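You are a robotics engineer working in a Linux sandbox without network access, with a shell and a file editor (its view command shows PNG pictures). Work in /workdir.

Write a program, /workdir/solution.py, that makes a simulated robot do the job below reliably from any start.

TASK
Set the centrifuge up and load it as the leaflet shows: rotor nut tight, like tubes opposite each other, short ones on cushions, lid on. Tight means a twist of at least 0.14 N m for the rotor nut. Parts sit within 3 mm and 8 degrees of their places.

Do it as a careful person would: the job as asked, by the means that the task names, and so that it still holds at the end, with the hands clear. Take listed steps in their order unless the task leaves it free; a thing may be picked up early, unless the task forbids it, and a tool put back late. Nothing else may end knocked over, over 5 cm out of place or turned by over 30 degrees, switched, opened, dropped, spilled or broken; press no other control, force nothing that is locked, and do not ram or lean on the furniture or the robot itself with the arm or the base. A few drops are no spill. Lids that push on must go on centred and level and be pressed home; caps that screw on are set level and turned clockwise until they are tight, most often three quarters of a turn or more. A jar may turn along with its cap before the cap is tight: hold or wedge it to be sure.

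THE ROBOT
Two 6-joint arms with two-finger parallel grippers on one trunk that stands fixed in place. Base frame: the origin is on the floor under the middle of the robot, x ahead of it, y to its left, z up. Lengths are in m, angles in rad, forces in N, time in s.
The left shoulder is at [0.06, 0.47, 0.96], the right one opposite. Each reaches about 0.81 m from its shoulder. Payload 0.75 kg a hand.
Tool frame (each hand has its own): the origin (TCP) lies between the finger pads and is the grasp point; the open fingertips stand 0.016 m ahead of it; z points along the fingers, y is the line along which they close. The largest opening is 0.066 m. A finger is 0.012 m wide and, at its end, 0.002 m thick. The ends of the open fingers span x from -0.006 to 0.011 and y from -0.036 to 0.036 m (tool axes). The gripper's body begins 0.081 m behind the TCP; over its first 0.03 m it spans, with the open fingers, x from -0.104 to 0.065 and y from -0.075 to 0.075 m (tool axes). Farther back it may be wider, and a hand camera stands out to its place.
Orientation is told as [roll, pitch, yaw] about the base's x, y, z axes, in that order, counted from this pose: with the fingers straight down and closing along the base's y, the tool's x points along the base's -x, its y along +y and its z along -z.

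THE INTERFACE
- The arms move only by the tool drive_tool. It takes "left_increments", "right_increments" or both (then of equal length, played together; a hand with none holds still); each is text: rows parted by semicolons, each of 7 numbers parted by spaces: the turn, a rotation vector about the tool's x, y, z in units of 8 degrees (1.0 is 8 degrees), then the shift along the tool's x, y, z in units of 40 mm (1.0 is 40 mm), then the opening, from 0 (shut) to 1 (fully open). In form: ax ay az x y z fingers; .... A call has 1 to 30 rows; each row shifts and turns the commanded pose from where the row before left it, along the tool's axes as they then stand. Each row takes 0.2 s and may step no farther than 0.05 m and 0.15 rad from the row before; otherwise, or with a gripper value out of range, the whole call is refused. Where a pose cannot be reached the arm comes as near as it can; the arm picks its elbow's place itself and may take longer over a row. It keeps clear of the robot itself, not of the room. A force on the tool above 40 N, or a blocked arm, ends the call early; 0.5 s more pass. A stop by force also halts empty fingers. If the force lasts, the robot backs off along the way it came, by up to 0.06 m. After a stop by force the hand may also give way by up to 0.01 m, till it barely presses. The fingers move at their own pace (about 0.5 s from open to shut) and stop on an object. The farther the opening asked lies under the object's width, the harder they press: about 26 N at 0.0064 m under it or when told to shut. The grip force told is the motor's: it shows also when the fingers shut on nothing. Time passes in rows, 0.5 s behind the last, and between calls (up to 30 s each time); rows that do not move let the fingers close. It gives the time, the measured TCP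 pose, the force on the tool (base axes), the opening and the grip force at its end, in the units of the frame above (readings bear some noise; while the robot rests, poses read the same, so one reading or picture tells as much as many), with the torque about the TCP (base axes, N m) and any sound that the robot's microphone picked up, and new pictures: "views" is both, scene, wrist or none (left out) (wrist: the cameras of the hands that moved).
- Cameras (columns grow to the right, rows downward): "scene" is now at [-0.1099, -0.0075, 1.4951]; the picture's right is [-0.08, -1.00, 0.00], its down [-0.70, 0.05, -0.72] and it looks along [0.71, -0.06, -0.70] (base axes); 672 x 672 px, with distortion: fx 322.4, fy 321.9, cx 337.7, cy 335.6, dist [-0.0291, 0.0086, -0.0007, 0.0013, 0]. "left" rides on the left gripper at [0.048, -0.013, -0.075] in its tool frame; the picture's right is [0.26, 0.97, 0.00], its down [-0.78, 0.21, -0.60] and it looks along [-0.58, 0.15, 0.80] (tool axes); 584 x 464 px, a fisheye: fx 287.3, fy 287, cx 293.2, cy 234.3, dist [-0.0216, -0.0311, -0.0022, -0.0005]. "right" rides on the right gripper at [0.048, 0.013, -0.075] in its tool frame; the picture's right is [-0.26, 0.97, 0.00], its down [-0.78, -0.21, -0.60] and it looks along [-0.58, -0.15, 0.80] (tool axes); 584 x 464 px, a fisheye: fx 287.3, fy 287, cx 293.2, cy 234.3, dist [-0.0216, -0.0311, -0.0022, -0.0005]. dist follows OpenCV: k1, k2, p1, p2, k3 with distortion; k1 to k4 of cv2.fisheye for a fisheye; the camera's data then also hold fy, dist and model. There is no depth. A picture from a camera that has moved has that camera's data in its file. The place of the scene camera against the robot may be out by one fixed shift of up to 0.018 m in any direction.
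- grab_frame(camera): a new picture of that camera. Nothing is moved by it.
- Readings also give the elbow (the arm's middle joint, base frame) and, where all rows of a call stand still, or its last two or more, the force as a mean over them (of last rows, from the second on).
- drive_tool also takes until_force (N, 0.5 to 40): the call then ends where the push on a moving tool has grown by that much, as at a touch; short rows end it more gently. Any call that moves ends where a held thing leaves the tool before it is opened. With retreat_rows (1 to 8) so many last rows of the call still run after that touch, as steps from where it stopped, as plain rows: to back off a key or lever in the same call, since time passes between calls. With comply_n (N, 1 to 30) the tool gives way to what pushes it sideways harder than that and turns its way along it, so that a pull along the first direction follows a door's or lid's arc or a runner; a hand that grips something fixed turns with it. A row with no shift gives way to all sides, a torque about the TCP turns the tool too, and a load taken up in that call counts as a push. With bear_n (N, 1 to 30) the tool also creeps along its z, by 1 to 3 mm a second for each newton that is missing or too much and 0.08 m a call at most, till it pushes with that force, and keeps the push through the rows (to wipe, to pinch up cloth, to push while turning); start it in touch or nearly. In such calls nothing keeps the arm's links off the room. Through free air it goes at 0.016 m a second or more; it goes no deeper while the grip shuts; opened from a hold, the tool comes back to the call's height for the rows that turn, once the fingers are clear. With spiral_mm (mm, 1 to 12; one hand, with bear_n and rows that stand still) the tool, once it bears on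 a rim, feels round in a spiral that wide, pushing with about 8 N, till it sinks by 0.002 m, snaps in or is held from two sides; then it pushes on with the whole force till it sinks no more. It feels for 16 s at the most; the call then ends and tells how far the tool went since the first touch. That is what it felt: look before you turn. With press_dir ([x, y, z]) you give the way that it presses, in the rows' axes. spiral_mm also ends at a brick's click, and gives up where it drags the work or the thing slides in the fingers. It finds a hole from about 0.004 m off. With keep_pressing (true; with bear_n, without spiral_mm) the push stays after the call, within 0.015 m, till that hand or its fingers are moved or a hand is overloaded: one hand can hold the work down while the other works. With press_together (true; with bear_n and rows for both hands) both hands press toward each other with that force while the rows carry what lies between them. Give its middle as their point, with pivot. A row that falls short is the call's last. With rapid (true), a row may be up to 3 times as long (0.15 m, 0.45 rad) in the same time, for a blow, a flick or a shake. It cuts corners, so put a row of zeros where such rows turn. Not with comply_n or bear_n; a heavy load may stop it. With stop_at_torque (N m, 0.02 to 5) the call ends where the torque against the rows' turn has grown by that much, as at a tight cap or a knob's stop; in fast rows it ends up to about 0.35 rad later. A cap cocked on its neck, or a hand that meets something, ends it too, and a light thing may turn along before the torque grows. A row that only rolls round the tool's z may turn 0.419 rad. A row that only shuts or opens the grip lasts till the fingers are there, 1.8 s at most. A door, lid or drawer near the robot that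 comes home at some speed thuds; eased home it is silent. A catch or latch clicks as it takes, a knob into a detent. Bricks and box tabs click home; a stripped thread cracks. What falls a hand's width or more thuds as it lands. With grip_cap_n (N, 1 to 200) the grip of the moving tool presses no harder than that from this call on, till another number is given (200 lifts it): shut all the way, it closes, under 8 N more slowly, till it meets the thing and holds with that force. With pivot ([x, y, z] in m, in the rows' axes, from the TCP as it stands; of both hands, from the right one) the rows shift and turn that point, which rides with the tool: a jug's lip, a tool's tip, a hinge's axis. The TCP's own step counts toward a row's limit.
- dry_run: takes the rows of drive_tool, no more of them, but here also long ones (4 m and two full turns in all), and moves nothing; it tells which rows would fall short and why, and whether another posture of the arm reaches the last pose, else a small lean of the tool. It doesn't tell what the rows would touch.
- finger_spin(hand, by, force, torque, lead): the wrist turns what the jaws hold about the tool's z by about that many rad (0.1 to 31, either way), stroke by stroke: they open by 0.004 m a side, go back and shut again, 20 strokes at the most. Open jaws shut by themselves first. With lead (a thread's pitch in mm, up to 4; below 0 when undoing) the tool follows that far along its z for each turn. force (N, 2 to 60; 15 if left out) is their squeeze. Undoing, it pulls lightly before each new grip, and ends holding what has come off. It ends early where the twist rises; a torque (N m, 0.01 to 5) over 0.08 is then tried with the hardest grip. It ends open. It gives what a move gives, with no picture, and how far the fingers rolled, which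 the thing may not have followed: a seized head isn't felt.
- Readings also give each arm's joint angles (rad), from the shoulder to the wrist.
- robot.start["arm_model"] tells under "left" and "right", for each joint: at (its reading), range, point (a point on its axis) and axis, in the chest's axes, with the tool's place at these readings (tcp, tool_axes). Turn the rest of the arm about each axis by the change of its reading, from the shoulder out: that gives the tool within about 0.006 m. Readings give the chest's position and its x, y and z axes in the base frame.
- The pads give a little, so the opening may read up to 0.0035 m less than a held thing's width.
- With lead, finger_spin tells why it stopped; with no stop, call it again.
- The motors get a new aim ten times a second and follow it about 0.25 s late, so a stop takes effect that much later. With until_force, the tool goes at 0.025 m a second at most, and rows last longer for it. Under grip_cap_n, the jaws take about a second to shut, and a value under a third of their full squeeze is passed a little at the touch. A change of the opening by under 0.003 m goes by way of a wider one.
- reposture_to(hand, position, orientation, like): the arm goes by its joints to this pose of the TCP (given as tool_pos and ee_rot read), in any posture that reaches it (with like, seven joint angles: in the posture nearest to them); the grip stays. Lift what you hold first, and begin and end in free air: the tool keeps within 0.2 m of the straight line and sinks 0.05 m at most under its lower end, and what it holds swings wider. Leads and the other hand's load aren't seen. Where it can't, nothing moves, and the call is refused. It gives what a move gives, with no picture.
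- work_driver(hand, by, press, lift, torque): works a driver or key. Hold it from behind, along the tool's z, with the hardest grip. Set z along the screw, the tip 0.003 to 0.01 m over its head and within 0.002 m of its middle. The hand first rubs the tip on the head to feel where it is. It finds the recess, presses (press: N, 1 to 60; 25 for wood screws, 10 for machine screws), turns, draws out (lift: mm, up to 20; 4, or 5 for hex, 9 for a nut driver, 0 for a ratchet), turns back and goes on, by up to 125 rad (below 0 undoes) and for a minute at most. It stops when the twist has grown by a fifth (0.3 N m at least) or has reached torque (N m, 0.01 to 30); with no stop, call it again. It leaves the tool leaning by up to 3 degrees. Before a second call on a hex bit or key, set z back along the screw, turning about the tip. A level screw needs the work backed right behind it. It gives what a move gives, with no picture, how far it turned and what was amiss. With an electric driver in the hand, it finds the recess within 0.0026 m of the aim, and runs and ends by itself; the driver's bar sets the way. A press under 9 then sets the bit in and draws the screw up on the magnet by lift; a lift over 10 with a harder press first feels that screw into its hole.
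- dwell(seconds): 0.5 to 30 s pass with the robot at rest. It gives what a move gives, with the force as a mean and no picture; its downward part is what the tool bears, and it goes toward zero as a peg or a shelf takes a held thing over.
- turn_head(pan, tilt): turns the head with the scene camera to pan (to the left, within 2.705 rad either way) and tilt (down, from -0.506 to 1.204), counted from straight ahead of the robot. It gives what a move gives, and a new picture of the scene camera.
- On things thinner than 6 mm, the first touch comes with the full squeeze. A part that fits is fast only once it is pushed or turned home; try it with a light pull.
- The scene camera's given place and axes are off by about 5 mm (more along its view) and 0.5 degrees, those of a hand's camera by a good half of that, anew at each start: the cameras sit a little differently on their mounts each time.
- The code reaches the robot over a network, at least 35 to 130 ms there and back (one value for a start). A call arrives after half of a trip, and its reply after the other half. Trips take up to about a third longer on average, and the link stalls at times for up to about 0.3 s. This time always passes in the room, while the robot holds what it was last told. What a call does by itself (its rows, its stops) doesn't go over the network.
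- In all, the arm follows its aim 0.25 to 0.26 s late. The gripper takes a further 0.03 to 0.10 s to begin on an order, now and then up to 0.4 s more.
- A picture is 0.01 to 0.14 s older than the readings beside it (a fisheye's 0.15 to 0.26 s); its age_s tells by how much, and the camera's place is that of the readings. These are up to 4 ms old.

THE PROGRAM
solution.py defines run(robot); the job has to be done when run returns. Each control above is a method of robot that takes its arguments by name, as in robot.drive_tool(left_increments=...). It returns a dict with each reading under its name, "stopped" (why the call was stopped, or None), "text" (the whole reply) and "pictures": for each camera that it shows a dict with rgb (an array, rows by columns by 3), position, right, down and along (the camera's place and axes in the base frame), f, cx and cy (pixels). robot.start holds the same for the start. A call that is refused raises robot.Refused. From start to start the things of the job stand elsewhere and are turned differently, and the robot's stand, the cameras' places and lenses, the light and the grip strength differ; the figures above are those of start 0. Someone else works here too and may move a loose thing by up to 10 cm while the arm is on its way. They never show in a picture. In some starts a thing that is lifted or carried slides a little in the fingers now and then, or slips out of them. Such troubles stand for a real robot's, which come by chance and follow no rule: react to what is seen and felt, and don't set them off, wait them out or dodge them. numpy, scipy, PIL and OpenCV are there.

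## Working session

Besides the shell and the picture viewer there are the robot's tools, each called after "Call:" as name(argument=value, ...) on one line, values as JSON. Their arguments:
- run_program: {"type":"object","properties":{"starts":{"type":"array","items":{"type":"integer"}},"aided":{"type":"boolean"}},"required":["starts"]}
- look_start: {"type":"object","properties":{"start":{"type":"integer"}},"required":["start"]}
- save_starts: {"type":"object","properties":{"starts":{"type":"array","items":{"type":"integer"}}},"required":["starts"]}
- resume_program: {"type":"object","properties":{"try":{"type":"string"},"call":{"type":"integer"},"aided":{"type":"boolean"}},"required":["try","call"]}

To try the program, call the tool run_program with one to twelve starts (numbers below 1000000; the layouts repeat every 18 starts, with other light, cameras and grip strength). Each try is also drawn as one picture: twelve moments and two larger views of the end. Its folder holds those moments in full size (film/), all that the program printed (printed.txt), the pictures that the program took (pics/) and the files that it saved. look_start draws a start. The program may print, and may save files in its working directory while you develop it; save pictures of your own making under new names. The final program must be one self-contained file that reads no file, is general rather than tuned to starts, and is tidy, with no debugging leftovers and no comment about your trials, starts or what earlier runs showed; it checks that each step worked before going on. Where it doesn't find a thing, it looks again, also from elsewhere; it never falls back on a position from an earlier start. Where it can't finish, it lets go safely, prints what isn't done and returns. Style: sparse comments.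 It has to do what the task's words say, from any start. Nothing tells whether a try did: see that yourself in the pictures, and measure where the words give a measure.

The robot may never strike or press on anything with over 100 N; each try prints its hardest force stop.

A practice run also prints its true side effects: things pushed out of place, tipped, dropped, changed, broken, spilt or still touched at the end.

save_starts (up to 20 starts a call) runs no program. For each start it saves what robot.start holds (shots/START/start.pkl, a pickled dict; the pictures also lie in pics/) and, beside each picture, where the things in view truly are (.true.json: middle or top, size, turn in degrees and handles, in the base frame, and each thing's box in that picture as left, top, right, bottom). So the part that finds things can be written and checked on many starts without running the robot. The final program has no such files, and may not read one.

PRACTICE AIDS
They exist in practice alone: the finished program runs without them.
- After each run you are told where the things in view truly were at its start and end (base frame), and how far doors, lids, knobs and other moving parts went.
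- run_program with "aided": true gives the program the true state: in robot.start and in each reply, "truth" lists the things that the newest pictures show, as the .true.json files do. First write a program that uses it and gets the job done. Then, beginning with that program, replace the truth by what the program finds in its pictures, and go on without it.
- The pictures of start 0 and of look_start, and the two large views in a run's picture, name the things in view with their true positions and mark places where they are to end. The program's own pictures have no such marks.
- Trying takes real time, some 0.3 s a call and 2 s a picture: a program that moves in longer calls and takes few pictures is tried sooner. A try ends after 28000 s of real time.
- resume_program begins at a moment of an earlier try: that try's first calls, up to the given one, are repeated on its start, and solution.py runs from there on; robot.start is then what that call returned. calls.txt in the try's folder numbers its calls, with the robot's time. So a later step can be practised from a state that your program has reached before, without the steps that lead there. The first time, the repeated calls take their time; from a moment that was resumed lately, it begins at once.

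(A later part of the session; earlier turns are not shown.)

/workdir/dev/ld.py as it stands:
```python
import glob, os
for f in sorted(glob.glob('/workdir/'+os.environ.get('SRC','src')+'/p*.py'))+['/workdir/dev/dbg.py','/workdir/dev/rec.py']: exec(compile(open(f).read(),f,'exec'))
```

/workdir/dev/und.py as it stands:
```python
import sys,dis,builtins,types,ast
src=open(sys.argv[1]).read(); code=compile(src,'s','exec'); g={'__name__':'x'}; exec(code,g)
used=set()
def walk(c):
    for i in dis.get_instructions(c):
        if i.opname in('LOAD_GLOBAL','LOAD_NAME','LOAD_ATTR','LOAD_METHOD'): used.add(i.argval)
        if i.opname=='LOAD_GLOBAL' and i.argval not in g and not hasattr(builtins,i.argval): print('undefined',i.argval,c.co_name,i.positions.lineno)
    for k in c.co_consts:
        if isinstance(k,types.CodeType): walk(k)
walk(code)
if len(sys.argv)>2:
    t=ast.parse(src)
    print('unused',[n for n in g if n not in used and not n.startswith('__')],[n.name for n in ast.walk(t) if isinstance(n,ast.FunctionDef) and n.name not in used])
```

```bash
cd /workdir; cat src/p8_job.py
```

```text
# ---------------------------------------------------------------- picking and placing

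def gripped(kind, hold):
    """A part's pose in the hand once the pads have squared it between them."""
    point, direction = carry(hold, [0, 0, kind.grip_height]) * [1, 0, 1], unit(axis(hold) * [1, 0, 1])
    T = twist([*np.cross(axis(hold), direction), 0, 0, 0]) @ hold
    return move(point - carry(T, [0, 0, kind.grip_height])) @ T


class Handler(Station):
    def miss(self, part, grip, why):
        self.bench.forget(part)
        self.planner.failed.append(grip)
        raise Trouble(why % part.kind.name)

    def approach(self, arm, part, seat):
        """Brings the open hand over a part, and looks at it from there."""
        bench, kind = self.bench, part.kind
        arm.fix, self.watcher = np.eye(4), None if self.watcher is arm else self.watcher
        T = self.planner.grip(arm, part, seat)[1]
        for inertia in (0.15, 0.6, 3):
            self.planner.failed.append(T)
            self.travel(arm, arm.joints(standoff(T)), kind.opening)
            self.planner.failed.pop()
            view, before = arm.look(), part.T
            self.notice(view, part)
            view = bench.unhidden(view, part)
            matched = bench.refine([view], part, 8 * MM)
            show('far', view, part.outline, part.T)  #D
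            note('far', kind.name, arm.side, '%.2f' % matched, '%.2f' % likeness(view, kind, part.T)[0], len(view.outline(kind.outline, part.T)), six(part.T), ((pos(part.T) - pos(before)) / MM).round(1))  #D
            if matched < 0.35:
                part.T = before
                self.miss(part, T, 'the %s is not where it was')
            cost, T = self.planner.grip(arm, part, seat, inertia)
            note('  grip', round(cost, 1), six(inv(T) @ part.T), arm.joints(T).round(2))  #D
            if cost > HOPELESS:
                break
            if norm(untwist(inv(T) @ arm.pose())[:3]) < 0.6:
                return view, T
        raise Trouble('no grip was found on the %s' % kind.name)

    def pick(self, arm, part, seat):
        bench, kind = self.bench, part.kind
        far, T = self.approach(arm, part, seat)
        arm.glide(move(0, 0, 0.065) @ T, move(0, 0, 0.028) @ T)
        near, before = bench.unhidden(arm.look(), part), part.T
        bench.refine([far, near], part, 0)
        part.T, matched = fit([near], part.outline, part.T, spread(0.5 * (kind not in TUBES), [3, 3, 0.5]), move(part.middle()), (3, 2, 2))
        show('near', near, part.outline, part.T)  #D
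        note('  near %.2f' % matched, len(near.outline(kind.outline, part.T)), ((pos(part.T) - pos(before)) / MM).round(1), six(part.T))  #D
        if matched < 0.3:
            self.miss(part, T, 'the %s is not where it was')
        T = move(carry(part.T, [0, 0, kind.grip_height]) - carry(before, [0, 0, kind.grip_height])) @ T
        arm.settle(T, spread(1.5, [0.7, 1, 1]))
        arm.jaws(0)
        note('  shut %.1f' % (arm.opening / MM), six(inv(arm.pose() @ move(PAD)) @ T @ move(PAD)))  #D
        if not -6.5 * MM < arm.opening - 2 * kind.grip_radius < 4 * MM:
            self.miss(part, T, 'the fingers missed the %s')
        arm.held, arm.hold, arm.source = part, gripped(kind, inv(arm.pose()) @ part.T), pos(part.T)
        self.lift(arm, 0.03 * UP if part.lying() else (0.06 if bench.aboard(part) else 0.03) * axis(part.T))

    def find_held(self, arm, views, seat):
        """The pose of the held part in pictures, also where it has slid or swung in the fingers."""
        part = arm.held
        shape, about, sigma = seat.showing(seat.offset(part)[2]), arm.pose() @ move(PAD), spread([1.5, 4, 1.5], [2, 1, 2])
        if part.kind.lies:
            T, lean = part.T, steps(0.05, 0.0125)
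            for twists in (grid(0, steps(0.3, 0.025), 0, steps(7 * MM, MM), 0, steps(9 * MM, 1.5 * MM)),
                           grid(lean, 0, lean, 0, steps(MM, 0.5 * MM), 0),
                           grid(0, steps(0.15, 0.0125), 0, steps(3 * MM, 0.5 * MM), 0, steps(4 * MM, MM))):
                T = search(views, shape, T, twists, about, 1.2 * sigma)
            T, matched = fit(views, shape, T, 1.2 * sigma, about, (3, 2, 2, 2), part.T)
        else:
            T = search(views, shape, part.T, grid(0, 0, steps(0.3, 0.03), 0, 0, 0)) if part.kind is ROTOR else part.T
            T, matched = fit(views, shape, T, sigma, about, (8, 6, 4, 3, 2, 2))
            if matched < 0.75:
                slid = search(views, shape, T, grid(0, steps(0.35, 0.05), 0, steps(0.008, 0.002), 0, steps(0.01, 0.002)), about)
                slid, better = fit(views, shape, slid, sigma, about)
                note('  slid %.2f %.2f' % (matched, better), six(inv(about) @ slid @ inv(T) @ about))  #D
                T = slid if better > matched + 0.08 else T
        for v in views: show('held', v, shape, T)  #D
        note('  held %.2f' % matched, [len(v.outline(shape, T)) for v in views], six(inv(about) @ T @ inv(part.T) @ about), 'to seat', six(inv(seat.pose()) @ T))  #D
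        return T

    def measure(self, arm, seat, earlier=None):
        """Finds the held part against its seat. An earlier picture shows the same hold before another background."""
        part, own = arm.held, arm.look()
        views = [own] if isinstance(seat, Stopover) else self.sight(arm, own)
        if not views:
            return False
        arm.correct(np.eye(4))
        if earlier:
            earlier.T = own.T
        if earlier or not part.kind.lies:
            part.T = self.find_held(arm, (views if own in views else [own]) + ([earlier] if earlier else []), seat)
            arm.hold = inv(arm.pose()) @ part.T
        if own not in views:
            shape = seat.showing(seat.offset(part)[2])
            T, matched = fit(views, shape, part.T, spread(0.5, [3, 3, 2]), move(part.middle()), (8, 6, 4, 3, 2, 2))
            for v in views: show('held', v, shape, T)  #D
            note('  watched %.2f' % matched, [len(v.outline(shape, T)) for v in views], six(inv(part.T) @ T), 'to seat', six(inv(seat.pose()) @ T))  #D
            arm.correct(T @ inv(part.T))
        if seat.host.kind is SLEEVE:
            clear, host = [view.without(part.hulls()) for view in views], seat.host
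            T, matched = fit(clear, collar_outline, host.T, spread(0, [0.7, 0.7, 0.3]), spans=(4, 3, 2, 2))
            note('  host %.2f' % matched, six(inv(host.T) @ T))  #D
            show('host', clear[0], collar_outline, T)  #D
            host.T = T if matched > 0.55 else host.T
        return True

    def coax(self, arm, seat, spin):
        """Lifts, shifts and twists a part that has caught on a rim. Returns whether it came free."""
        caught = seat.offset(arm.held)[2]
        entered = caught < seat.sunk - 2.8 * MM and seat.sunk
        for k in range(6 if entered else 3):
            aside = (1.0 if entered else 1.5) * (1 + 0.1 * k) * MM * np.array([np.cos(2.4 * k), np.sin(2.4 * k)])
            hand = spin @ rz((-1) ** k * 0.17) @ inv(arm.hold)
            arm.nudge(seat.pose() @ move(*aside, caught + (2.5 if entered else 4) * MM) @ hand, 0)
            note('    up', (seat.offset(arm.held) / MM).round(1), (aside / MM).round(1))  #D
            stopped = arm.nudge(seat.pose() @ move(*aside, caught - (5 if entered else 3.5) * MM) @ hand, 0)
            note('   coax', seat.kind.name[:3], k, 'V1', '%.1f' % ((caught - seat.rims[-1]) / MM), (seat.offset(arm.held) / MM - [0, 0, caught / MM]).round(1), (aside / MM).round(1), arm.force)  #D
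            if stopped or seat.offset(arm.held)[2] < caught - 2.2 * MM:
                return not stopped
        return False

    def lower(self, arm, seat, spin):
        """Feeds the held part down its seat's axis in even steps. Returns whether it went all the way."""
        owed, free, patience, unloaded = 0.0, arm.bias, 2, arm.force[2]
        for _ in range(50):
            *off, height = seat.offset(arm.held)
            note('   lower', six(inv(seat.pose() @ spin) @ arm.held.T)[:2], (seat.offset(arm.held) / MM).round(1), arm.force, round(owed / MM))  #D
            free = arm.bias if owed < MM else free
            at_rim = height > seat.enough and any(-8 * MM < height - rim < 1.5 * MM for rim in seat.rims)
            landing = isinstance(seat, Stopover) and height < 3 * MM
            unloaded = unloaded if landing else arm.force[2]
            if height < seat.release + MM or landing and (owed > 1.5 * MM or arm.force[2] > unloaded + 4):
                break
            if owed > (3.2 if at_rim else 6) * MM:
                arm.bias, owed, patience = free, 0.0, patience - 1
                if at_rim and patience >= 0 and self.coax(arm, seat, spin):
                    continue
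                break
            to_rim = min((height - rim for rim in seat.rims if height > rim), default=None)
            if to_rim is None:
                step, off = 10 * MM if height < seat.rims[-1] - 6 * MM else 5 * MM, 0.5 * np.array(off)
            else:
                step, off = 5 * MM if to_rim < 4.5 * MM else (to_rim - 2.5 * MM) / np.ceil((to_rim - 2.5 * MM) / 0.007), (0, 0)
            step = min(3.5 * MM if landing else step, height - seat.release + MM)
            if arm.nudge(seat.pose() @ move(*off, height - step) @ spin @ inv(arm.hold)):
                break
            owed = max(0, owed + 0.7 * step - height + seat.offset(arm.held)[2])
        arm.bias = free
        return seat.offset(arm.held)[2] < seat.release + MM

    def poise(self, arm, seat):
        """Holds the part over its seat, measured. Returns its turn about the seat's axis."""
        for _ in range(3):
            cost, spin = self.planner.spin(arm, seat)
            if cost > HOPELESS:
                break
            ready, home = (seat.pose(height) @ spin @ inv(arm.hold) for height in (seat.rims[0] + 0.022, seat.release))
            above = move(0, 0, max(0.02, CARRY_HEIGHT - carry(ready @ arm.hold, np.vstack(seat.kind.hulls))[:, 2].min())) @ ready
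            note('place', seat.kind.name, round(cost, 1), arm.joints(ready).round(2))  #D
            if not isinstance(seat, Stopover):
                self.watch(arm.twin, arm.joints(np.array([above, ready, home])))
            self.travel(arm, arm.joints(above))
            earlier = arm.look() if seat.kind.lies else None
            arm.glide(ready)
            found = self.measure(arm, seat, earlier)
            if found and axis(arm.held.T) @ axis(seat.pose()) > np.cos(10 * DEG):
                return spin
            self.lift(arm)
            if not found:
                self.relocate(arm.twin, self.bench.machine.T)
        raise Trouble('the %s could not be held over its place' % seat.kind.name)

    def insert(self, arm, seat):
        for attempt in range(5):
            spin = self.poise(arm, seat)
            if not (self.lower(arm, seat, spin) and seat.kind.lies or isinstance(seat, Stopover)):
                arm.slacken()
                self.measure(arm, seat)
            x, y, height = seat.offset(arm.held)
            if height < seat.enough and (np.hypot(x, y) < 4.5 * MM or isinstance(seat, Stopover)):
                return spin
            note('blocked', attempt)  #D
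            self.lift(arm, max(seat.rims[0] + 0.012 - height, 0.008) * axis(seat.pose()))
        raise Trouble('the %s would not go in' % seat.kind.name)

    def place(self, arm, seat):
        bench, part = self.bench, arm.held
        spin = self.insert(arm, seat)
        if seat.sunk and seat.kind is not CUSHION and abs(bench.rotor_turn() - ROTOR_TURN) > 3 * DEG:
            height = seat.offset(part)[2]
            note('turn back %.1f' % (bench.rotor_turn() / DEG))  #D
            for _ in range(2):
                bench.turn_rotor(np.clip(ROTOR_TURN - bench.rotor_turn(), -3 * DEG, 3 * DEG))
                arm.nudge(seat.pose(height) @ spin @ inv(arm.hold))
        arm.slacken()
        part.T, arm.held = seat.pose(), None
        arm.jaws(2 * seat.kind.grip_radius + seat.gape)
        self.lift(arm, 0.02 * axis(seat.pose()))
        if not isinstance(seat, Stopover):
            self.inspect(arm, seat, part)
            part.seated, seat.part = True, part

    def inspect(self, arm, seat, part):
        """Makes sure that a part has stayed in its seat."""
        views, shape, kind = self.sight(arm), seat.showing(0), seat.kind
        part.T = seat.pose()
        if not views:
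            return
        if kind is CUSHION:
            collar = views[0].project(carry(seat.host.T, hoop(0.0098, SLEEVE.length, 36, ANY)[:, :3]))
            note('  collar %.2f' % views[0].at(views[0].mask(None), collar).mean())  #D
            show('after', views[0], collar_outline, seat.host.T)  #D
            if views[0].at(views[0].mask(None), collar).mean() > 0.2:
                part.T = seat.pose(seat.enough)
                raise Trouble('the cushion has not gone down its sleeve')
            return
        T = search(views, shape, part.T, grid(0, 0, 0, 0, 0, np.arange(-0.004, seat.enough + 0.01, 0.002)))
        T, matched = fit(views, shape, T, spread(1, 1), move(part.middle()))
        x, y, z = carry(inv(part.T) @ T, [0, 0, kind.length]) - [0, 0, kind.length]
        for v in views: show('after', v, shape, T)  #D
        note('  after %.2f' % matched, [len(v.outline(shape, T)) for v in views], six(inv(seat.pose()) @ T), np.array([x, y, z]) / MM)  #D
        if matched < 0.3:
            self.bench.forget(part)
            raise Trouble('the %s is not in its place' % kind.name)
        part.T = move(carry(T, [0, 0, kind.length]) - carry(part.T, [0, 0, kind.length])) @ part.T
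        if np.hypot(x, y) > 4.5 * MM or z > min(seat.enough, 4 * MM):
            part.T = T
            raise Trouble('the %s does not sit right' % kind.name)

    def lay_down(self, arm, point):
        """Lets the held part go just over a free place, however it hangs in the fingers."""
        part, (turn, tilt) = arm.held, np.array(list(itertools.product(TURNS, steps(0.6, 0.3)))).T
        R = aim(turn, tilt)
        low = carry(R, np.vstack([carry(arm.hold, np.vstack(part.kind.hulls)), hand_points(arm.side, STROKE)]))[..., 2].min(1)
        middle = carry(R @ arm.hold, [[0, 0, part.kind.length / 2]])[:, 0]
        T = move(point - middle * [1, 1, 0] + (2 * MM - low)[:, None] * UP) @ R
        handy = axis(R @ arm.hold) @ unit((SHOULDER[arm.side] - point) * [1, 1, 0])
        T = T[self.planner.cost(arm, [T], arm.opening + GAPE, [part], 100 * (middle[:, 2] - low) - 2 * handy).argmin()]
        self.travel(arm, arm.joints(move(0, 0, 0.14) @ T))
        arm.glide(move(0, 0, 0.015) @ T)
        arm.settle(T, spread(3, 1.5), 0.006)
        arm.held = None
        self.bench.forget(part)
        arm.jaws(arm.opening + 2 * GAPE)
        self.lift(arm)

    def recover(self):
        """Gets the hands up and empty after something has gone wrong."""
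        for arm in self.arms:
            if arm.held and arm.opening < arm.held.kind.grip_radius:
                self.bench.forget(arm.held)
                arm.held = None
            if not arm.held and arm.pose()[2, 3] < CARRY_HEIGHT:
                arm.jaws(arm.opening + GAPE)
                self.lift(arm)
        for arm in (a for a in self.arms if a.held):
            self.lift(arm)
            arm.correct(inv(arm.fix))
            places = self.planner.stopovers(arm.held, False) or [Stopover(arm.held.kind, arm.source)]
            place = min(places, key=lambda place: min(self.planner.spin(arm, place)[0], HOPELESS) + norm(pos(place.pose()) - SHOULDER[arm.side]))
            try:
                self.place(arm, place)
            except Trouble:
                if not arm.held or arm.opening < arm.held.kind.grip_radius:
                    raise
                self.lay_down(arm, pos(place.pose()))

    def bring(self, arm, part, seat):
        self.pick(arm, part, seat)
        if isinstance(seat, Bed):
            self.lay_down(arm, pos(seat.pose()))
        else:
            self.place(arm, seat)
        snapshot(self)  #D

    def persist(self, step, done, tries):
        """Repeats a step till a goal is reached, setting things right after each mishap."""
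        mishap = None
        for _ in range(tries):
            try:
                self.recover()
                mishap = None
                if done():
                    return
                step()
            except (Trouble, self.robot.Refused) as trouble:
                print(trouble)
                note('TROUBLE', trouble)  #D
                mishap = trouble
        if mishap or not done():
            raise mishap or Trouble('too many tries')

    def fill(self, seats):
        def step():
            empty = [seat for seat in seats if not seat.part]
            for kind in (k for k in KINDS if any(seat.kind is k for seat in empty)):
                self.hunt(kind)
            self.bring(*self.planner.next_move(self.arms, empty))

        self.persist(step, lambda: all(seat.part for seat in seats), 3 * len(seats) + 7)
        return [seat.part for seat in seats]
```

```bash
cd /workdir; cat src/p9_job.py; cat dev/x11.py; cat mk.sh; cat dev/rec.py dev/dbg.py
```

```text
# ---------------------------------------------------------------- the job

class Job(Handler):
    def slide(self, by):
        """Shifts the empty centrifuge along x with the shut fingers of both hands in its bowl."""
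        bench, way, starts = self.bench, np.array([np.sign(by), 0, 0]), []
        spindle, reach = pos(bench.machine.T), abs(by) + 0.009
        turn, tilt, roll = np.array(list(itertools.product(TURNS, np.arange(5, 60, 5) * DEG, TURNS))).T
        for arm in self.arms:
            side, P = np.array([0, -MIRROR[arm.side], 0]), hand_points(arm.side, 0)
            T = move(spindle + (LEDGE - 0.024) * UP + 0.03 * way + 0.05 * side) @ aim(turn, tilt) @ rz(roll) @ move(-PAD)
            across = ((carry(T, P) - spindle) @ side).min(1)
            extra = (strain(arm.joints(move((reach + 0.035) * way) @ T)) + 20 * (axis(T) @ way - 0.2) ** 2 + tilt
                     + 300 * np.maximum(0.03 - across, 0))
            cost = self.planner.cost(arm, [T], 0, extra=extra)
            T, free = T[cost.argmin()], np.arange(0, 0.06, MM)[:, None] * way
            touch = move(free[np.argmax(bench.gap(carry(move(free) @ T, P)).min(1) < 0)]) @ T
            note('slide', arm.side, round(cost.min(), 1), six(T), arm.joints(T).round(2))  #D
            if cost.min() > 3 * EASY:
                raise Trouble('the %s hand cannot shift the centrifuge' % arm.side)
            arm.fix, self.watcher = np.eye(4), None
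            self.travel(arm, arm.joints(move(0.09 * UP) @ T), 0)
            starts.append((arm, T, touch))
        for arm, T, touch in starts:
            arm.glide(T, touch)

        def gone():
            return np.mean([(pos(arm.pose()) - pos(touch)) @ way for arm, _, touch in starts])

        def push(arm, touch, ahead):
            above = arm.pose()[2, 3] - touch[2, 3]
            rise = np.clip(0.5 * MM * (arm.force[2] - 5), -above, 2 * MM)
            note('   push', round(gone() / MM), round(above / MM), arm.force)  #D
            return arm.nudge(move(ahead * way + (above + rise) * UP) @ touch, 0.6)

        for _ in range(50):
            ahead = min(gone() + 0.008, reach + 0.002)
            if gone() > reach or any(push(arm, touch, ahead) for arm, _, touch in starts):
                break
        shift = gone() * way
        for arm, T, _ in starts:
            arm.slacken()
        for arm, T, _ in starts:
            arm.glide(move(shift) @ T, move(shift + 0.09 * UP) @ T)
        self.relocate(self.nearest(spindle), move(shift - 0.007 * way) @ bench.machine.T)

    def clear_away(self, kind, spot):
        """Moves a part from a spot to a handier place."""
        def left():
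            self.hunt(kind)
            return [part for part in self.bench.all(kind) if norm(part.middle() - spot) < 0.025]

        def step():
            cost, arm, part, place = self.planner.relay(self.arms, left()[0], deck=False)
            if cost > HOPELESS:
                self.bench.forget(part)
                raise Trouble('no hand can get at the %s' % kind.name)
            self.bring(arm, part, place)

        self.persist(step, lambda: not left(), 6)

    def make_room(self):
        """Draws the centrifuge forward off parts that are shut in behind it, and leaves it near its place."""
        machine, needs = self.bench.machine, self.planner.room_needed(self.arms)
        origin, need, aims = pos(machine.T), max(needs.values(), default=0), iter((0.018, 0.026, 0.033))
        try:
            if need:
                self.slide(-need)
            for kind, spot in [(part.kind, part.middle()) for part in needs if need > 0.04]:
                self.clear_away(kind, spot)
        finally:
            self.persist(lambda: self.slide(origin[0] - next(aims) - machine.T[0, 3]), lambda: norm(pos(machine.T) - origin) < 0.041, 3)

    def tighten(self, nut, rotor):
        """Runs the nut down the stud, stroke by stroke, till it takes well over the twist that is asked for."""
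        spindle = pos(self.bench.machine.T)
        arm, grip_point = self.nearest(spindle), move(PAD)
        x, y, _ = spindle - SHOULDER[arm.side]
        width, level = 2 * NUT.grip_radius, rotor.T[2, 3] + HUB_TOP + 0.0125

        def pads(angle, rise=0.0):
            return move(*spindle[:2], level + rise) @ aim(np.arctan2(y, x) + angle, 25 * DEG)

        def swing(angles, speed, rise=0.0):
            arm.follow(arm.joints(pads(angles, rise) @ inv(grip_point)), speed)

        def resistance():
            return -(arm.torque @ axis(arm.pose())) / np.cos(25 * DEG)

        def state(tag):  #D
            T = inv(pads(0)) @ arm.pose() @ grip_point  #D
            note(tag, ((pos(arm.pose() @ grip_point) - pos(pads(0))) / MM).round(1), '%.1f' % (wrap(heading(arm.pose()) - heading(pads(0))) / DEG), arm.force, arm.torque, '%.2f' % resistance(), '%.1f' % (arm.opening / MM))  #D

        arc = np.arange(70, -71, -10) * DEG
        arc = arc[self.planner.cost(arm, [pads(arc) @ inv(grip_point)], width + GAPE, [nut]) < EASY - 2]
        note('arc', arm.side, (arc / DEG).round())  #D
        self.watch(arm.twin, arm.joints(pads(arc) @ inv(grip_point)))
        self.travel(arm, arm.joints(pads(arc[len(arc) // 2], 0.06) @ inv(grip_point)), width + GAPE)
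        arm.glide(pads(arc[len(arc) // 2], 0.03) @ inv(grip_point))
        self.sight(arm)
        arm.glide(pads(arc[0], 0.03) @ inv(grip_point))
        free = []
        for _ in range(60):
            arm.settle(pads(arc[0]) @ inv(grip_point), spread(4, 1.5))
            arm.jaws(width - 0.0047)
            state('gripped')  #D
            if arm.opening < width - 0.004:
                raise Trouble('the fingers missed the rotor nut')
            swing(arc[1:], 1.5)
            state('turned')  #D
            free.append(resistance())
            drift = norm((pos(arm.pose() @ grip_point) - spindle)[:2])
            arm.jaws(width + GAPE)
            if free[-1] > np.median(free) + 0.12 or drift > 3.5 * MM or len(free) % 10 == 0:
                middle = len(arc) // 3
                swing(arc[:middle - 1 if middle else None:-1][1:], 2, 0.004)
                arm.settle(pads(arc[middle]) @ inv(grip_point), spread(4, 1))
                arm.jaws(0)
                for angle in arc[middle] - np.arange(1, 9) * 3 * DEG:
                    swing(np.array([angle]), 1)
                    state('proof')  #D
                    if resistance() > min(np.median(free), 0.1) + 0.22:
                        arm.slacken()
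                        arm.jaws(width + GAPE)
                        self.lift(arm, 0.025 * UP)
                        return arm
                arm.jaws(width + GAPE)
                swing(arc[middle + 2::-1], 2, 0.004)
            else:
                swing(arc[-2::-1], 2, 0.004)
        raise Trouble('the rotor nut did not get tight')

    def fasten(self, nut, rotor):
        views = self.sight(self.tighten(nut, rotor))
        home = rotor.T @ move(0, 0, HUB_TOP)
        T, matched = fit(views, NUT.outline, search(views, NUT.outline, home, grid(0, 0, 0, 0, 0, steps(0.01, MM))), spread(1, 1))
        for v in views: show('nut', v, NUT.outline, T)  #D
        note('nut %.2f' % matched, six(inv(home) @ T))  #D
        nut.T = home @ move(0, 0, pos(inv(home) @ T)[2])
        snapshot(self)  #D

    def press(self, lid):
        """Presses the lid home by its knob."""
        knob = carry(lid.T, [0, 0, LID.length])
        arm = self.nearest(knob)
        x, y, _ = knob - SHOULDER[arm.side]
        T = move(knob) @ aim(np.arctan2(y, x), 20 * DEG) @ move(-0.0037, 0, -0.016)
        self.travel(arm, arm.joints(move(0, 0, 0.04) @ T), 0)
        self.sight(arm)
        arm.glide(move(0, 0, 0.01) @ T)
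        arm.settle(move(0, 0, 0.002) @ T, spread(3, 1.5))
        arm.bear(-UP, 12)
        note('pressed', six(inv(T) @ arm.pose()), arm.force)  #D
        self.lift(arm, 0.03 * UP)
        return arm

    def work(self):
        bench, machine, hub = self.bench, self.bench.machine, ROTOR_FOOT
        self.task = 'finding the things'
        if not bench.parts:  #D
            self.survey()
            self.seats = {}  #D
            snapshot(self)  #D
        def memo(key, seats): return self.__dict__.setdefault('seats', {}).setdefault(key, seats)  #D
        if 'room' not in self.__dict__.setdefault('seats', {}):  #D
            self.task = 'making room behind the centrifuge'
            self.make_room()
            self.seats['room'] = 1  #D
            snapshot(self)  #D
        self.task = 'the damper ring'
        self.fill(memo('ring', [Seat(RING, machine, move(0, 0, BASE_TOP), (STUD_TOP - BASE_TOP, SHAFT_TOP - BASE_TOP), 0.002, 0.02)]))
        self.task = 'the rotor'
        rotor, = self.fill(memo('rotor', [Seat(ROTOR, machine, move(0, 0, hub) @ rz(ROTOR_TURN), (STUD_TOP - hub, SHAFT_TOP - hub), 0.002, 0.025)]))
        self.task = 'the rotor nut'
        nut, = self.fill(memo('nut', [Seat(NUT, rotor, move(0, 0, HUB_TOP + 0.0072), (0.009,), -0.003, 0.0045)]))
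        self.persist(lambda: self.fasten(nut, rotor), lambda: pos(inv(rotor.T) @ nut.T)[2] < HUB_TOP + 0.003, 3)
        self.task = 'the sleeves'
        sleeves = self.fill(memo('sleeves', [Seat(SLEEVE, rotor, rz(k * 60 * DEG) @ MOUTH @ move(0, 0, -0.058), (0.058,), 0.008, 0.03, 0.058)
                             for k in range(6)]))
        self.task = 'the cushions'
        seats = memo('cushions', [Seat(CUSHION, sleeve, move(0, 0, 0.002), (0.064,), 0.055, 0.059, 0.064) for sleeve in sleeves])
        if 'pair' not in self.seats:  #D
            self.hunt(CUSHION)
            self.seats['pair'] = self.planner.easiest_pair(self.arms, seats)  #D
        k = self.seats['pair']  #D
        self.fill(seats[k::3])
        self.task = 'the tubes'
        self.fill(memo('tubes', [Seat(kind, sleeve, move(0, 0, 0.085 - kind.length), (kind.length - 0.019,), 0.008, kind.length - 0.044, kind.length - 0.019)
                   for kind, sleeve in zip(TUBES * 2, sleeves[k:] + sleeves[:k])]))
        self.task = 'the lid'
        lid, = self.fill(memo('lid', [Seat(LID, machine, move(0, 0, DECK - 0.008), (0.008,), -0.003, 0.002)]))
        self.inspect(self.press(lid), self.seats['lid'][0], lid)

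    def finish(self):
        self.persist(lambda: None, lambda: True, 1)
        for arm in self.arms:
            self.park(arm)


def run(robot):
    robot = Recorder(robot)  #D
    job = restore(robot) or Job(robot)  #D
    try:
        job.work()
        job.finish()
    except (Trouble, Missing) as trouble:
        print('Not done:', job.task, trouble)
        note('NOT DONE', job.task, trouble)  #D
    except Done: pass  #D
    except Exception:  #D
        import traceback; note(traceback.format_exc()); raise  #D
    finally:  #D
        finish(robot)  #D

# ---- experiment: the cushion in a cup
TIP = np.array([0.0037, 0, 0.0165])
def cup_outline(eye): return hoop(CUP, HOLDER_TOP, 36, DARK)
def cup_truth(job):
    return [(t['centre'], t.get('tilt'), t['foot_top_z']) for t in job.robot.truth or [] if 'cushion' in t['name'] and t['centre'][0] > 0.4]
def raw(arm, rows, **o):
    text = '; '.join(' '.join('%.6f' % v for v in (*np.array(r[:6]) / np.repeat([8 * DEG, 0.04], 3), r[6] / STROKE)) for r in rows)
    arm.grip = rows[-1][6] / STROKE
    r = arm.call('drive_tool', **{arm.side + '_increments': text}, **o)
    if r['stopped']: note('STOP', r['stopped'])
def wiggle(w, n=12, a=0.1):
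    s = np.array([0, 1, 0, -1, 0, 1, 0, -1, 0, 0, 0, 0, 0, 0, 0, 0, 0, 0, 0][:n + 1]) * a
    return [[0, 0, d, 0, 0, 0, w] for d in np.diff(s)]
def cups_test(job, index):
    b, arm, pl = job.bench, job.arms[0], job.planner
    def over(i, az=None):
        arm.fix = np.eye(4); cup = b.trays[0] @ HOLDERS[i]
        if az is None:
            T = move(pos(cup) + 0.035 * UP) @ aim(TURNS, 0) @ move(-TIP)
            az = TURNS[pl.cost(arm, [T], 0.03).argmin()]
        T = move(pos(cup) + HOLDER_TOP * UP) @ aim(az, 0) @ move(-TIP)
        job.travel(arm, arm.joints(move(0.12 * UP) @ T), 0.024)
        view = arm.look(); b.trays[0], m = fit([view], tray_outline, b.trays[0], spread([0, 0, 1], [4, 4, 0]), cup, (9, 6, 4, 3))
        cup = b.trays[0] @ HOLDERS[i]; T = move(pos(cup) + HOLDER_TOP * UP) @ aim(az, 0) @ move(-TIP)
        arm.glide(move(0.06 * UP) @ T, move(0.018 * UP) @ T)
        return recentre(cup), az
    def recentre(cup):
        view = arm.look()
        cup2, m = fit([view], cup_outline, cup, spread(0, [3, 3, 0]), spans=(10, 7, 4, 3, 2))
        show('cup', view, cup_outline, cup2); note('cup %.2f' % m, six(inv(cup) @ cup2)[3:], six(cup2)[3:], cup_truth(job))
        return cup2
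    def tip(cup, point=TIP): return ((carry(arm.pose(), point) - pos(cup) - HOLDER_TOP * UP) / MM).round(1)
    def down(): return (-UP @ arm.pose()[:3, :3]).tolist()
    def start(cup, az, w, tilt=0):
        T = move(pos(cup) + (HOLDER_TOP + 0.002) * UP) @ aim(az, tilt) @ move(-TIP)
        arm.jaws(w); arm.settle(T, spread(1.5, [0.5, 0.5, 1]), 0.007)
        note('start w %.1f' % (arm.opening / MM), tip(cup), arm.force); return T
    def back(T):
        arm.slacken(); arm.glide(move(0.016 * UP) @ T, speed=0.3)
    cup, az = over(index + 1)
    for w in (0.023, 0.016, 0.014, 0.012, 0.006, 0.0):
        T = start(cup, az, w)
        for f in (5, 12, 24):
            raw(arm, wiggle(w), bear_n=f, press_dir=down())
            note('DEPTH w %.0f f %d' % (w / MM, f), '%.1f' % (arm.opening / MM), tip(cup), arm.force)
        if w in (0.014, 0.0): arm.look()
        back(T); cup = recentre(cup)
    job.lift(arm)
    cup, az = over(index)
    def result(tag, T):
        w = arm.opening
        back(T); arm.glide(move(0.03 * UP) @ T, speed=0.3); arm.look()
        note('RESULT', tag, 'shut %.1f lifted %.1f' % (w / MM, arm.opening / MM), cup_truth(job))
        if arm.opening > 0.006:
            arm.glide(move(0.012 * UP) @ T, speed=0.3); arm.settle(T, spread(1.5, [0.5, 0.5, 1]), 0.005)
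            arm.jaws(0.02); back(T)
        arm.jaws(0.024); arm.glide(move(0.016 * UP) @ T)
    for w, f, cap in ((0.015, 10, 200), (0.014, 10, 200), (0.015, 18, 200), (0.014, 18, 200), (0.013, 18, 200), (0.016, 26, 200), (0.0145, 26, 200),
                      (0.0135, 26, 200), (0.015, 18, 8), (0.014, 26, 8), (0.017, 18, 200), (0.019, 18, 12)):
        T = start(cup, az, w)
        raw(arm, wiggle(w, 14), bear_n=f, press_dir=down(), grip_cap_n=cap)
        note('in w %.1f f %d' % (w / MM, f), '%.1f' % (arm.opening / MM), tip(cup), arm.force)
        arm.look()
        raw(arm, wiggle(w, 6, 0) + wiggle(0, 8, 0), bear_n=f, press_dir=down())
        note('shut', '%.1f' % (arm.opening / MM), tip(cup), arm.force)
        result('A w %.1f f %d cap %d' % (w / MM, f, cap), T); cup = recentre(cup)
    for lean, w, cap, keep in ((28, 0.026, 8, 0), (-28, 0.026, 8, 0), (28, 0.026, 25, 0), (-28, 0.026, 25, 1), (15, 0.024, 4, 0), (-15, 0.024, 8, 0), (0, 0.022, 8, 0)):
        s = 1 if lean >= 0 else -1
        point = TIP + [0, s * (w / 2 - 0.0006), 0]; R = aim(az, 0); u = s * R[:3, 1]
        def pose(l, y, z): return move(pos(cup) + (HOLDER_TOP + z) * UP + y * u) @ R @ rx(-l * DEG) @ move(-point)
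        T = pose(lean, 0.007, 0.002); note('B', lean, 'lean check', axis(T) @ u, 'cost', pl.cost(arm, [pose(lean, 0.007, 0.02)[None]], w))
        arm.jaws(w); arm.glide(pose(0, 0.007, 0.03), pose(lean, 0.007, 0.025), pose(lean, 0.007, 0.012)); arm.settle(T, spread(1.5, [0.5, 0.5, 1]), 0.005)
        note('start', tip(cup, point), u)
        raw(arm, wiggle(w, 12, 0.03), bear_n=6, press_dir=down(), grip_cap_n=cap); note('in', tip(cup, point), arm.force); arm.look(); note(cup_truth(job))
        arm.slacken(); z = tip(cup, point)[2] * MM
        if not keep:
            for k, l in enumerate((0.66, 0.33, 0)): arm.nudge(pose(lean * l, 0.0025 + 0.0045 * l, min(z, -0.008) - 0.001))
        note('upright', tip(cup, point), arm.force); arm.look(); note(cup_truth(job))
        raw(arm, wiggle(0, 10, 0), comply_n=2); note('shut', '%.1f' % (arm.opening / MM), tip(cup, point), arm.force)
        arm.slacken(); P = arm.pose()
        for h in (4, 8, 12, 18):
            arm.nudge(move(h * MM * UP) @ P, 0.6); arm.look(); note('lift', h, '%.1f' % (arm.opening / MM), tip(cup, point), arm.force, cup_truth(job))
        arm.glide(move(0.04 * UP) @ P, speed=0.3)
        T = move(pos(cup) + (HOLDER_TOP + 0.002) * UP) @ aim(az, 0) @ move(-TIP); arm.glide(move(0.03 * UP) @ T)
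        result('B %d cap %d' % (lean, cap), T); cup = recentre(cup)
_room = Job.make_room
def make_room(job):
    if len(job.bench.all(CUSHION)) < 2 and job.robot.start.get('truth') and any(t['name'] == 'damper ring' and abs(t['centre'][0] - 0.565) + abs(t['centre'][1] - 0.503) < 0.006 for t in job.robot.start['truth']):
        cups_test(job, 3); raise Done
    _room(job)
Job.make_room = make_room
#!/bin/bash
cd /workdir; cat src/p*.py dev/dbg.py dev/rec.py $@ > solution.py; python3 -m py_compile solution.py && python3 -m pyflakes solution.py 2>/dev/null | head

LIMIT = 4200
class Recorder:
    """Passes calls on to the robot and keeps the replies."""
    def __init__(s, robot):
        s.robot, s.Refused, s.start, s.n, s.t0 = robot, robot.Refused, robot.start, 0, time.time()
        s.f = open('calls.pkl', 'wb'); s.keep('start', {}, robot.start); s.truth = robot.start.get('truth'); s.pics = 0; s.busy = 0
    def keep(s, name, kw, r):
        r = {k: v for k, v in r.items() if k not in SHOULDER and k != 'scene'}
        if r.get('pictures'): r['pictures'] = {c: {**p, 'rgb': cv2.imencode('.png', p['rgb'])[1]} for c, p in r['pictures'].items()}
        pickle.dump((name, kw, r), s.f); s.f.flush()
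    def __getattr__(s, name):
        def call(**kw):
            if time.time() - s.t0 > LIMIT: raise Done('time')
            t = time.time(); r = getattr(s.robot, name)(**kw); s.busy += time.time() - t; s.n += 1; s.keep(name, kw, r)
            if r.get('pictures'): s.truth = r.get('truth'); s.pics += 1
            return r
        return call
def records(folder):
    out = []
    with open(folder + '/calls.pkl', 'rb') as f:
        while True:
            try: out.append(pickle.load(f))
            except EOFError: return out
def unpack(r):
    r = dict(r)
    if r.get('pictures'): r['pictures'] = {c: {**p, 'rgb': cv2.imdecode(p['rgb'], 1)} for c, p in r['pictures'].items()}
    return r
class Done(BaseException): pass
class Replayer:
    def __init__(s, folder, n=0):
        s.log = records(folder); s.n = n; s.start = unpack(s.log[n][2]); s.Refused = KeyError; s.truth = s.start.get('truth'); s.t0 = time.time(); s.pics = 0; s.busy = 0
    def __getattr__(s, name):
        def call(**kw):
            s.n += 1
            if s.n >= len(s.log) or s.log[s.n][0] != name: raise Done((s.n, name))
            r = unpack(s.log[s.n][2])
            if r.get('pictures'): s.truth = r.get('truth')
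            return r
        return call
LOG={'t0':time.time(),'robot':None,'shows':[],'f':None,'n':0}
def note(*a):
    r=LOG['robot']
    if LOG['f'] is None: LOG['f']=open('log.txt','w') if r is not None and not isinstance(r,Replayer) else sys.stdout
    print('%3d %4d'%(r.n if r else 0,time.time()-LOG['t0']),*a,file=LOG['f'],flush=True)
def show(tag,view,shape,T):
    r=LOG['robot']; E=view.outline(shape,T)
    if not len(E): return
    uv=view.project(E[:,:3]); c=(uv.min(0)+uv.max(0))/2; h=int(max(45,np.ptp(uv,axis=0).max()/2+15))
    os.makedirs('show',exist_ok=True); LOG['n']+=1
    cv2.imwrite('show/%04d_%03d_%s.jpg'%(r.n,LOG['n'],tag),draw(view,[E],c=c.astype(int),h=h,sc=190/h,text='%d %s'%(r.n,tag),gain=1.3))
class _P(pickle.Pickler):
    def persistent_id(s,o):
        if isinstance(o,Kind): return o.name
        if isinstance(o,(Recorder,Replayer)): return 'robot'
        if isinstance(o,type) and o.__name__ in ('Job','Arm','Bench','Planner','Part','Seat','Stopover','Bed'): return 'class '+o.__name__
def snapshot(job):
    r=LOG['robot']; os.makedirs('snap',exist_ok=True)
    with open('snap/%04d.pkl'%r.n,'wb') as f: _P(f).dump(job)
    note('snapshot',round(time.time()-LOG['t0']))
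def thaw(path,robot):
    class U(pickle.Unpickler):
        def persistent_load(s,i): return robot if i=='robot' else globals()[i[6:]] if i.startswith('class ') else [k for k in KINDS if k.name==i][0]
    job=U(open(path,'rb')).load(); job.planner.__dict__.setdefault('failed',[]); return job
def restore(robot):
    LOG['robot']=robot; LOG['t0']=time.time()
    if robot.start['clock']<1: return None
    path=open('/workdir/dev/resume.txt').read().strip(); robot.n=int(os.path.basename(path)[:-4])
    job=thaw(path,robot); job.arms[0].twin,job.arms[1].twin=job.arms[::-1]; job.__dict__.setdefault('watcher',None); job.bench.__dict__.setdefault('missed',[])
    for a in job.arms:
        if a.side+'_tool_pos' in robot.start: a.read(robot.start)
        a.__dict__.setdefault('bias',np.zeros(6)); a.reposture(a.q)
    return job
def finish(robot):
    note('end: %d calls %d pics, %.0f s, %.0f s waiting'%(robot.n,robot.pics,time.time()-LOG['t0'],robot.busy))
import pickle, json, glob, os, sys, time
np.set_printoptions(linewidth=200, suppress=True, precision=2)
def draw(view, Es=(), c=None, h=None, sc=2, gain=1.0, blind=False, text='', flip=True):
    im=np.clip(255*(view.rgb[...,::-1]/255.)**(1/gain),0,255).astype(np.uint8)
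    if blind: im[view.blind>0]=im[view.blind>0]//2+np.array([0,40,0],np.uint8)
    if c is None: x0=y0=0; W,H=view.size
    else: x0,y0,W,H=c[0]-h,c[1]-h,2*h,2*h
    M=np.array([[sc,0,-x0*sc+(sc-1)/2],[0,sc,-y0*sc+(sc-1)/2]],float)
    im=cv2.warpAffine(im,M,(int(W*sc),int(H*sc)),flags=cv2.INTER_CUBIC)
    for i,E in enumerate(Es):
        for q in view.project(np.atleast_2d(E)[:,:3]):
            if np.all(abs(q)<3000): cv2.circle(im,tuple((M@[q[0],q[1],1]*16).astype(int)),14,[(0,255,0),(0,255,255),(255,255,0),(255,0,255)][i%4],-1,cv2.LINE_AA,4)
    if flip and view.fisheye: im=im[::-1,::-1].copy()
    if text: cv2.putText(im,text,(4,16),0,0.5,(0,255,255),1)
    return im
def tile(ims,cols,out='/workdir/v/a.png'):
    ims=list(ims); H=max(i.shape[0] for i in ims); W=max(i.shape[1] for i in ims)
    ims=[cv2.copyMakeBorder(i,0,H-i.shape[0],0,W-i.shape[1],0) for i in ims]
    while len(ims)%cols: ims.append(np.zeros_like(ims[0]))
    cv2.imwrite(out,np.vstack([np.hstack(ims[i:i+cols]) for i in range(0,len(ims),cols)]))
def six(T): v=untwist(T); return np.r_[v[:3]/DEG,v[3:]/MM].round(1)
def truth(s): return json.load(open(f'/workdir/shots/{s}/pics/000_scene.true.json'))['things']
def true_machine(s):
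    c=[t for t in truth(s) if t['name']=='centrifuge'][0]
    return move(*c['centre'][:2],TABLE)@rz(np.radians(c['yaw']+90))@move(0.025,0,0)
NAMES={'damper ring':'RING','rotor':'ROTOR','tube sleeve':'SLEEVE','tube cushion':'CUSHION','short green-capped tube':'GREEN_TUBE','purple-capped tube':'PURPLE_TUBE','yellow-capped tube':'YELLOW_TUBE'}
def true_parts(things):
    out=[]
    for t in things:
        k=globals().get(NAMES.get(t['name'],'LID' if 'lid' in t['name'] else 'NUT' if 'nut' in t['name'] else '-'))
        if k: out.append((k,move(*t['centre'][:2],t['foot_top_z'][0])@rz(np.radians(t['yaw'])),t))
    return out
def all_true(lists):
    out=[]
    for things in lists:
        for k,T,t in true_parts(things or []):
            if not any(k is k2 and norm(pos(T)-pos(T2))<0.004 for k2,T2,_ in out): out.append((k,T,t))
    return out
```

```bash
cd /workdir; cat /tmp/p1.txt | tail -2; cat /tmp/p2.txt | tail -3; ./mk.sh dev/x11.py; python3 dev/und.py solution.py; python3 dev/smoke.py 029_start20 372 2>&1 | tail -15; cat dev/smoke.py
```

```text
L5 [(slee, [19.7, 3.7])] slidel2.6 slider2.2 sle:r3.7/45/e0.62,1.63 cus:l0.9/10/e1.59,1.01 cus:l4.3/60/e1.72,1.44 117s
L6 (added rotor nut) cus:l0.9/10/e2.07,1.19 cus:l1.0/10/e2.22,1.31 108s
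L12 [(slee, [33.0, 4.0]), (roto, [18.3, 18.3, 18.3, 18.3, 18.3, 18.3]), (cush, [9.3, 9.3, 9.3, 9.3, 9.3, 9.3])] slidel2.5 slider2.1 rot:l10.7/25/e0.78,1.04 sle:l4.0/45/e0.60,1.20 cus:l0.1/15/e1.62,1.60>[0.33 0.04] cus:r0.9/10/e1.01,1.29 cus:l8.9/10/e1.22,0.99 169s
L13 [(slee, [51.1, 41.9, 8.3, 4.0])] slidel2.8 slider2.1 sle:r3.6/50/e0.64,1.65>[ 0.47 -0.58] slidel2.2 slider2.3 cus:l1.1/10/e2.08,0.91 cus:l1.0/35/e0.93,1.75>[0.35 0.04] cus:r1.0/10/e0.93,1.02 151s
L14 cus:l1.1/10/e2.46,1.04 cus:l2.8/75/e1.45,1.33 98s
807  263   track 0.90 [74, 69] [0. 0. 0. 0. 0. 0.] 32.7
807  263   anchor land right 0.9 185 [ 0.  0. -0.  0. -0. -0.]
807  263   anchor land left 0.9 168 [ 0.  0. -0. -0.  0.  0.]
807  264   after 0.90 [131, 166] [ 0.  0. -0.  0. -0.  0.] [ 0. -0.  0.]
810  264   anchor casi left 0.9 115 [-0.  0. -0.  0.  0.  0.]
810  264   track 0.90 [68] [0. 0. 0. 0. 0. 0.] 32.7
810  264   anchor land left 0.9 183 [-0.  0. -0.  0.  0.  0.]
811  264    settle [ 0.  -0.   0.  -2.7 -0.  -7.5] [-1.2  0.2 -2.1]
812  264    settle [-0. -0. -0. -0.  0.  0.] [-1.2  0.2 -2.1]
813  264 TEXT left None [''] [-1.2  0.2 -2.1]
815  264 pressed [-0.   0.  -0.  -0.7  0.  -1.9] [-1.2  0.2 -2.1]
817  265   anchor casi left 0.9 113 [-0.  0. -0. -0.  0. -0.]
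817  265   track 0.90 [68] [0. 0. 0. 0. 0. 0.] 32.7
817  265   anchor land left 0.9 181 [-0.  0. -0. -0.  0. -0.]
817  265   after 0.90 [135] [ 0.  0. -0.  0. -0.  0.] [ 0. -0.  0.]
# perfect kinematics, stale pictures: only to shake out Python errors
exec(open('/workdir/dev/ld.py').read())
import tempfile; os.chdir(tempfile.mkdtemp())
class Fake(Replayer):
    def __init__(s,folder,n):
        super().__init__(folder,n); s.last=[r for _,_,r in s.log[:n+1] if 'left_tool_pos' in r][-1].copy(); s.last.pop('pictures',None)
        s.q={k:np.delete(s.last[k+'_joint angles'],2) for k in SHOULDER}; s.cmd=dict(s.q); s.job=None
        s.shots=[(c,p) for _,_,r in s.log[n:] for c,p in (r.get('pictures') or {}).items()]
    def reply(s):
        s.n+=1; r=dict(s.last,stopped=None,text='')
        for a in s.job.arms:
            k=a.side; q=s.q[k]; T=forward(k,q)@ry(np.pi)
            r.update({k+'_tool_pos':pos(T),k+'_ee_rot':Rotation.from_matrix(T[:3,:3]).as_euler('xyz'),k+'_joint angles':np.insert(q,2,0),k+'_opening':max(a.grip*STROKE,2*s.want.grip_radius-0.002 if s.want else 0)})
        return r
    def setq(s,k,c):
        s.cmd[k]=c; a=[a for a in s.job.arms if a.side==k][0]; s.q[k]=c-SAG*gravity(k,c)-a.taut*PLAY
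    def drive_tool(s,**kw):
        k='left' if 'left_increments' in kw else 'right'; a=[a for a in s.job.arms if a.side==k][0]
        s.setq(k,a.order); return s.reply()
    def reposture_to(s,hand,like,**kw): s.setq(hand,np.delete(like,2)); return s.reply()
    def grab_frame(s,camera):
        s.n+=1; ps=[p for c,p in s.shots if c==camera]
        if camera=='scene': ps=[r['pictures']['scene'] for _,_,r in s.log if 'scene' in (r.get('pictures') or {})]; return unpack({'pictures':{camera:ps[-1]}})
        a=[a for a in s.job.arms if a.side==camera][0]; C=forward(camera,s.q[camera])@a.told_mount
        p=dict(min(ps,key=lambda p:norm(np.array(p['position'])-pos(C))+0.1*norm(np.array(p['right'])-C[:3,0])),position=pos(C),right=C[:3,0],down=C[:3,1],along=C[:3,2])
        return unpack({'pictures':{camera:p}})
run_,snap=sys.argv[1],int(sys.argv[2])
r=Fake('/workdir/runs/'+run_,snap); LOG['robot']=r; job=r.job=thaw('/workdir/runs/%s/snap/%04d.pkl'%(run_,snap),r); r.want=None
snapshot=lambda *a:0
oldpick=Handler.pick
def pick(self,arm,part,seat): r.want=part.kind; return oldpick(self,arm,part,seat)
Handler.pick=pick
oldfit=fit
def fit(views,shape,T,*a,**k): oldfit(views,shape,T,*a,**k); return T,0.9
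olds=search
def search(views,shape,T,tw,*a,**k): olds(views,shape,T,tw[:3],*a,**k); return T
Station.notice=lambda *a:0
for k in ('sleeves','cushions','tubes','lid'): job.seats.pop(k,None)
if len(sys.argv)>3:
    seat=Seat(SLEEVE, job.bench.all(ROTOR,True)[0], MOUTH @ move(0, 0, -0.058), (0.058,), 0.008, 0.03, 0.058)
    arm,part,seat=job.planner.next_move(job.arms,[seat]); job.pick(arm,part,seat); job.bench.turn_rotor(0.1); job.coax(arm,seat,job.poise(arm,seat)); job.place(arm,seat)
    seat=Seat(SLEEVE, job.bench.all(ROTOR,True)[0], rz(np.pi)@MOUTH @ move(0, 0, -0.058), (0.058,), 0.008, 0.03, 0.058)
    arm,part,seat=job.planner.next_move(job.arms,[seat]); job.pick(arm,part,seat); job.recover()
    part.T=move(0.6,0.45,TABLE+0.011)@ry(np.pi/2); print(job.planner.next_move(job.arms,[seat])); job.bring(*job.planner.turning(job.arms,part)[1:])
else: job.work(); job.finish()
```

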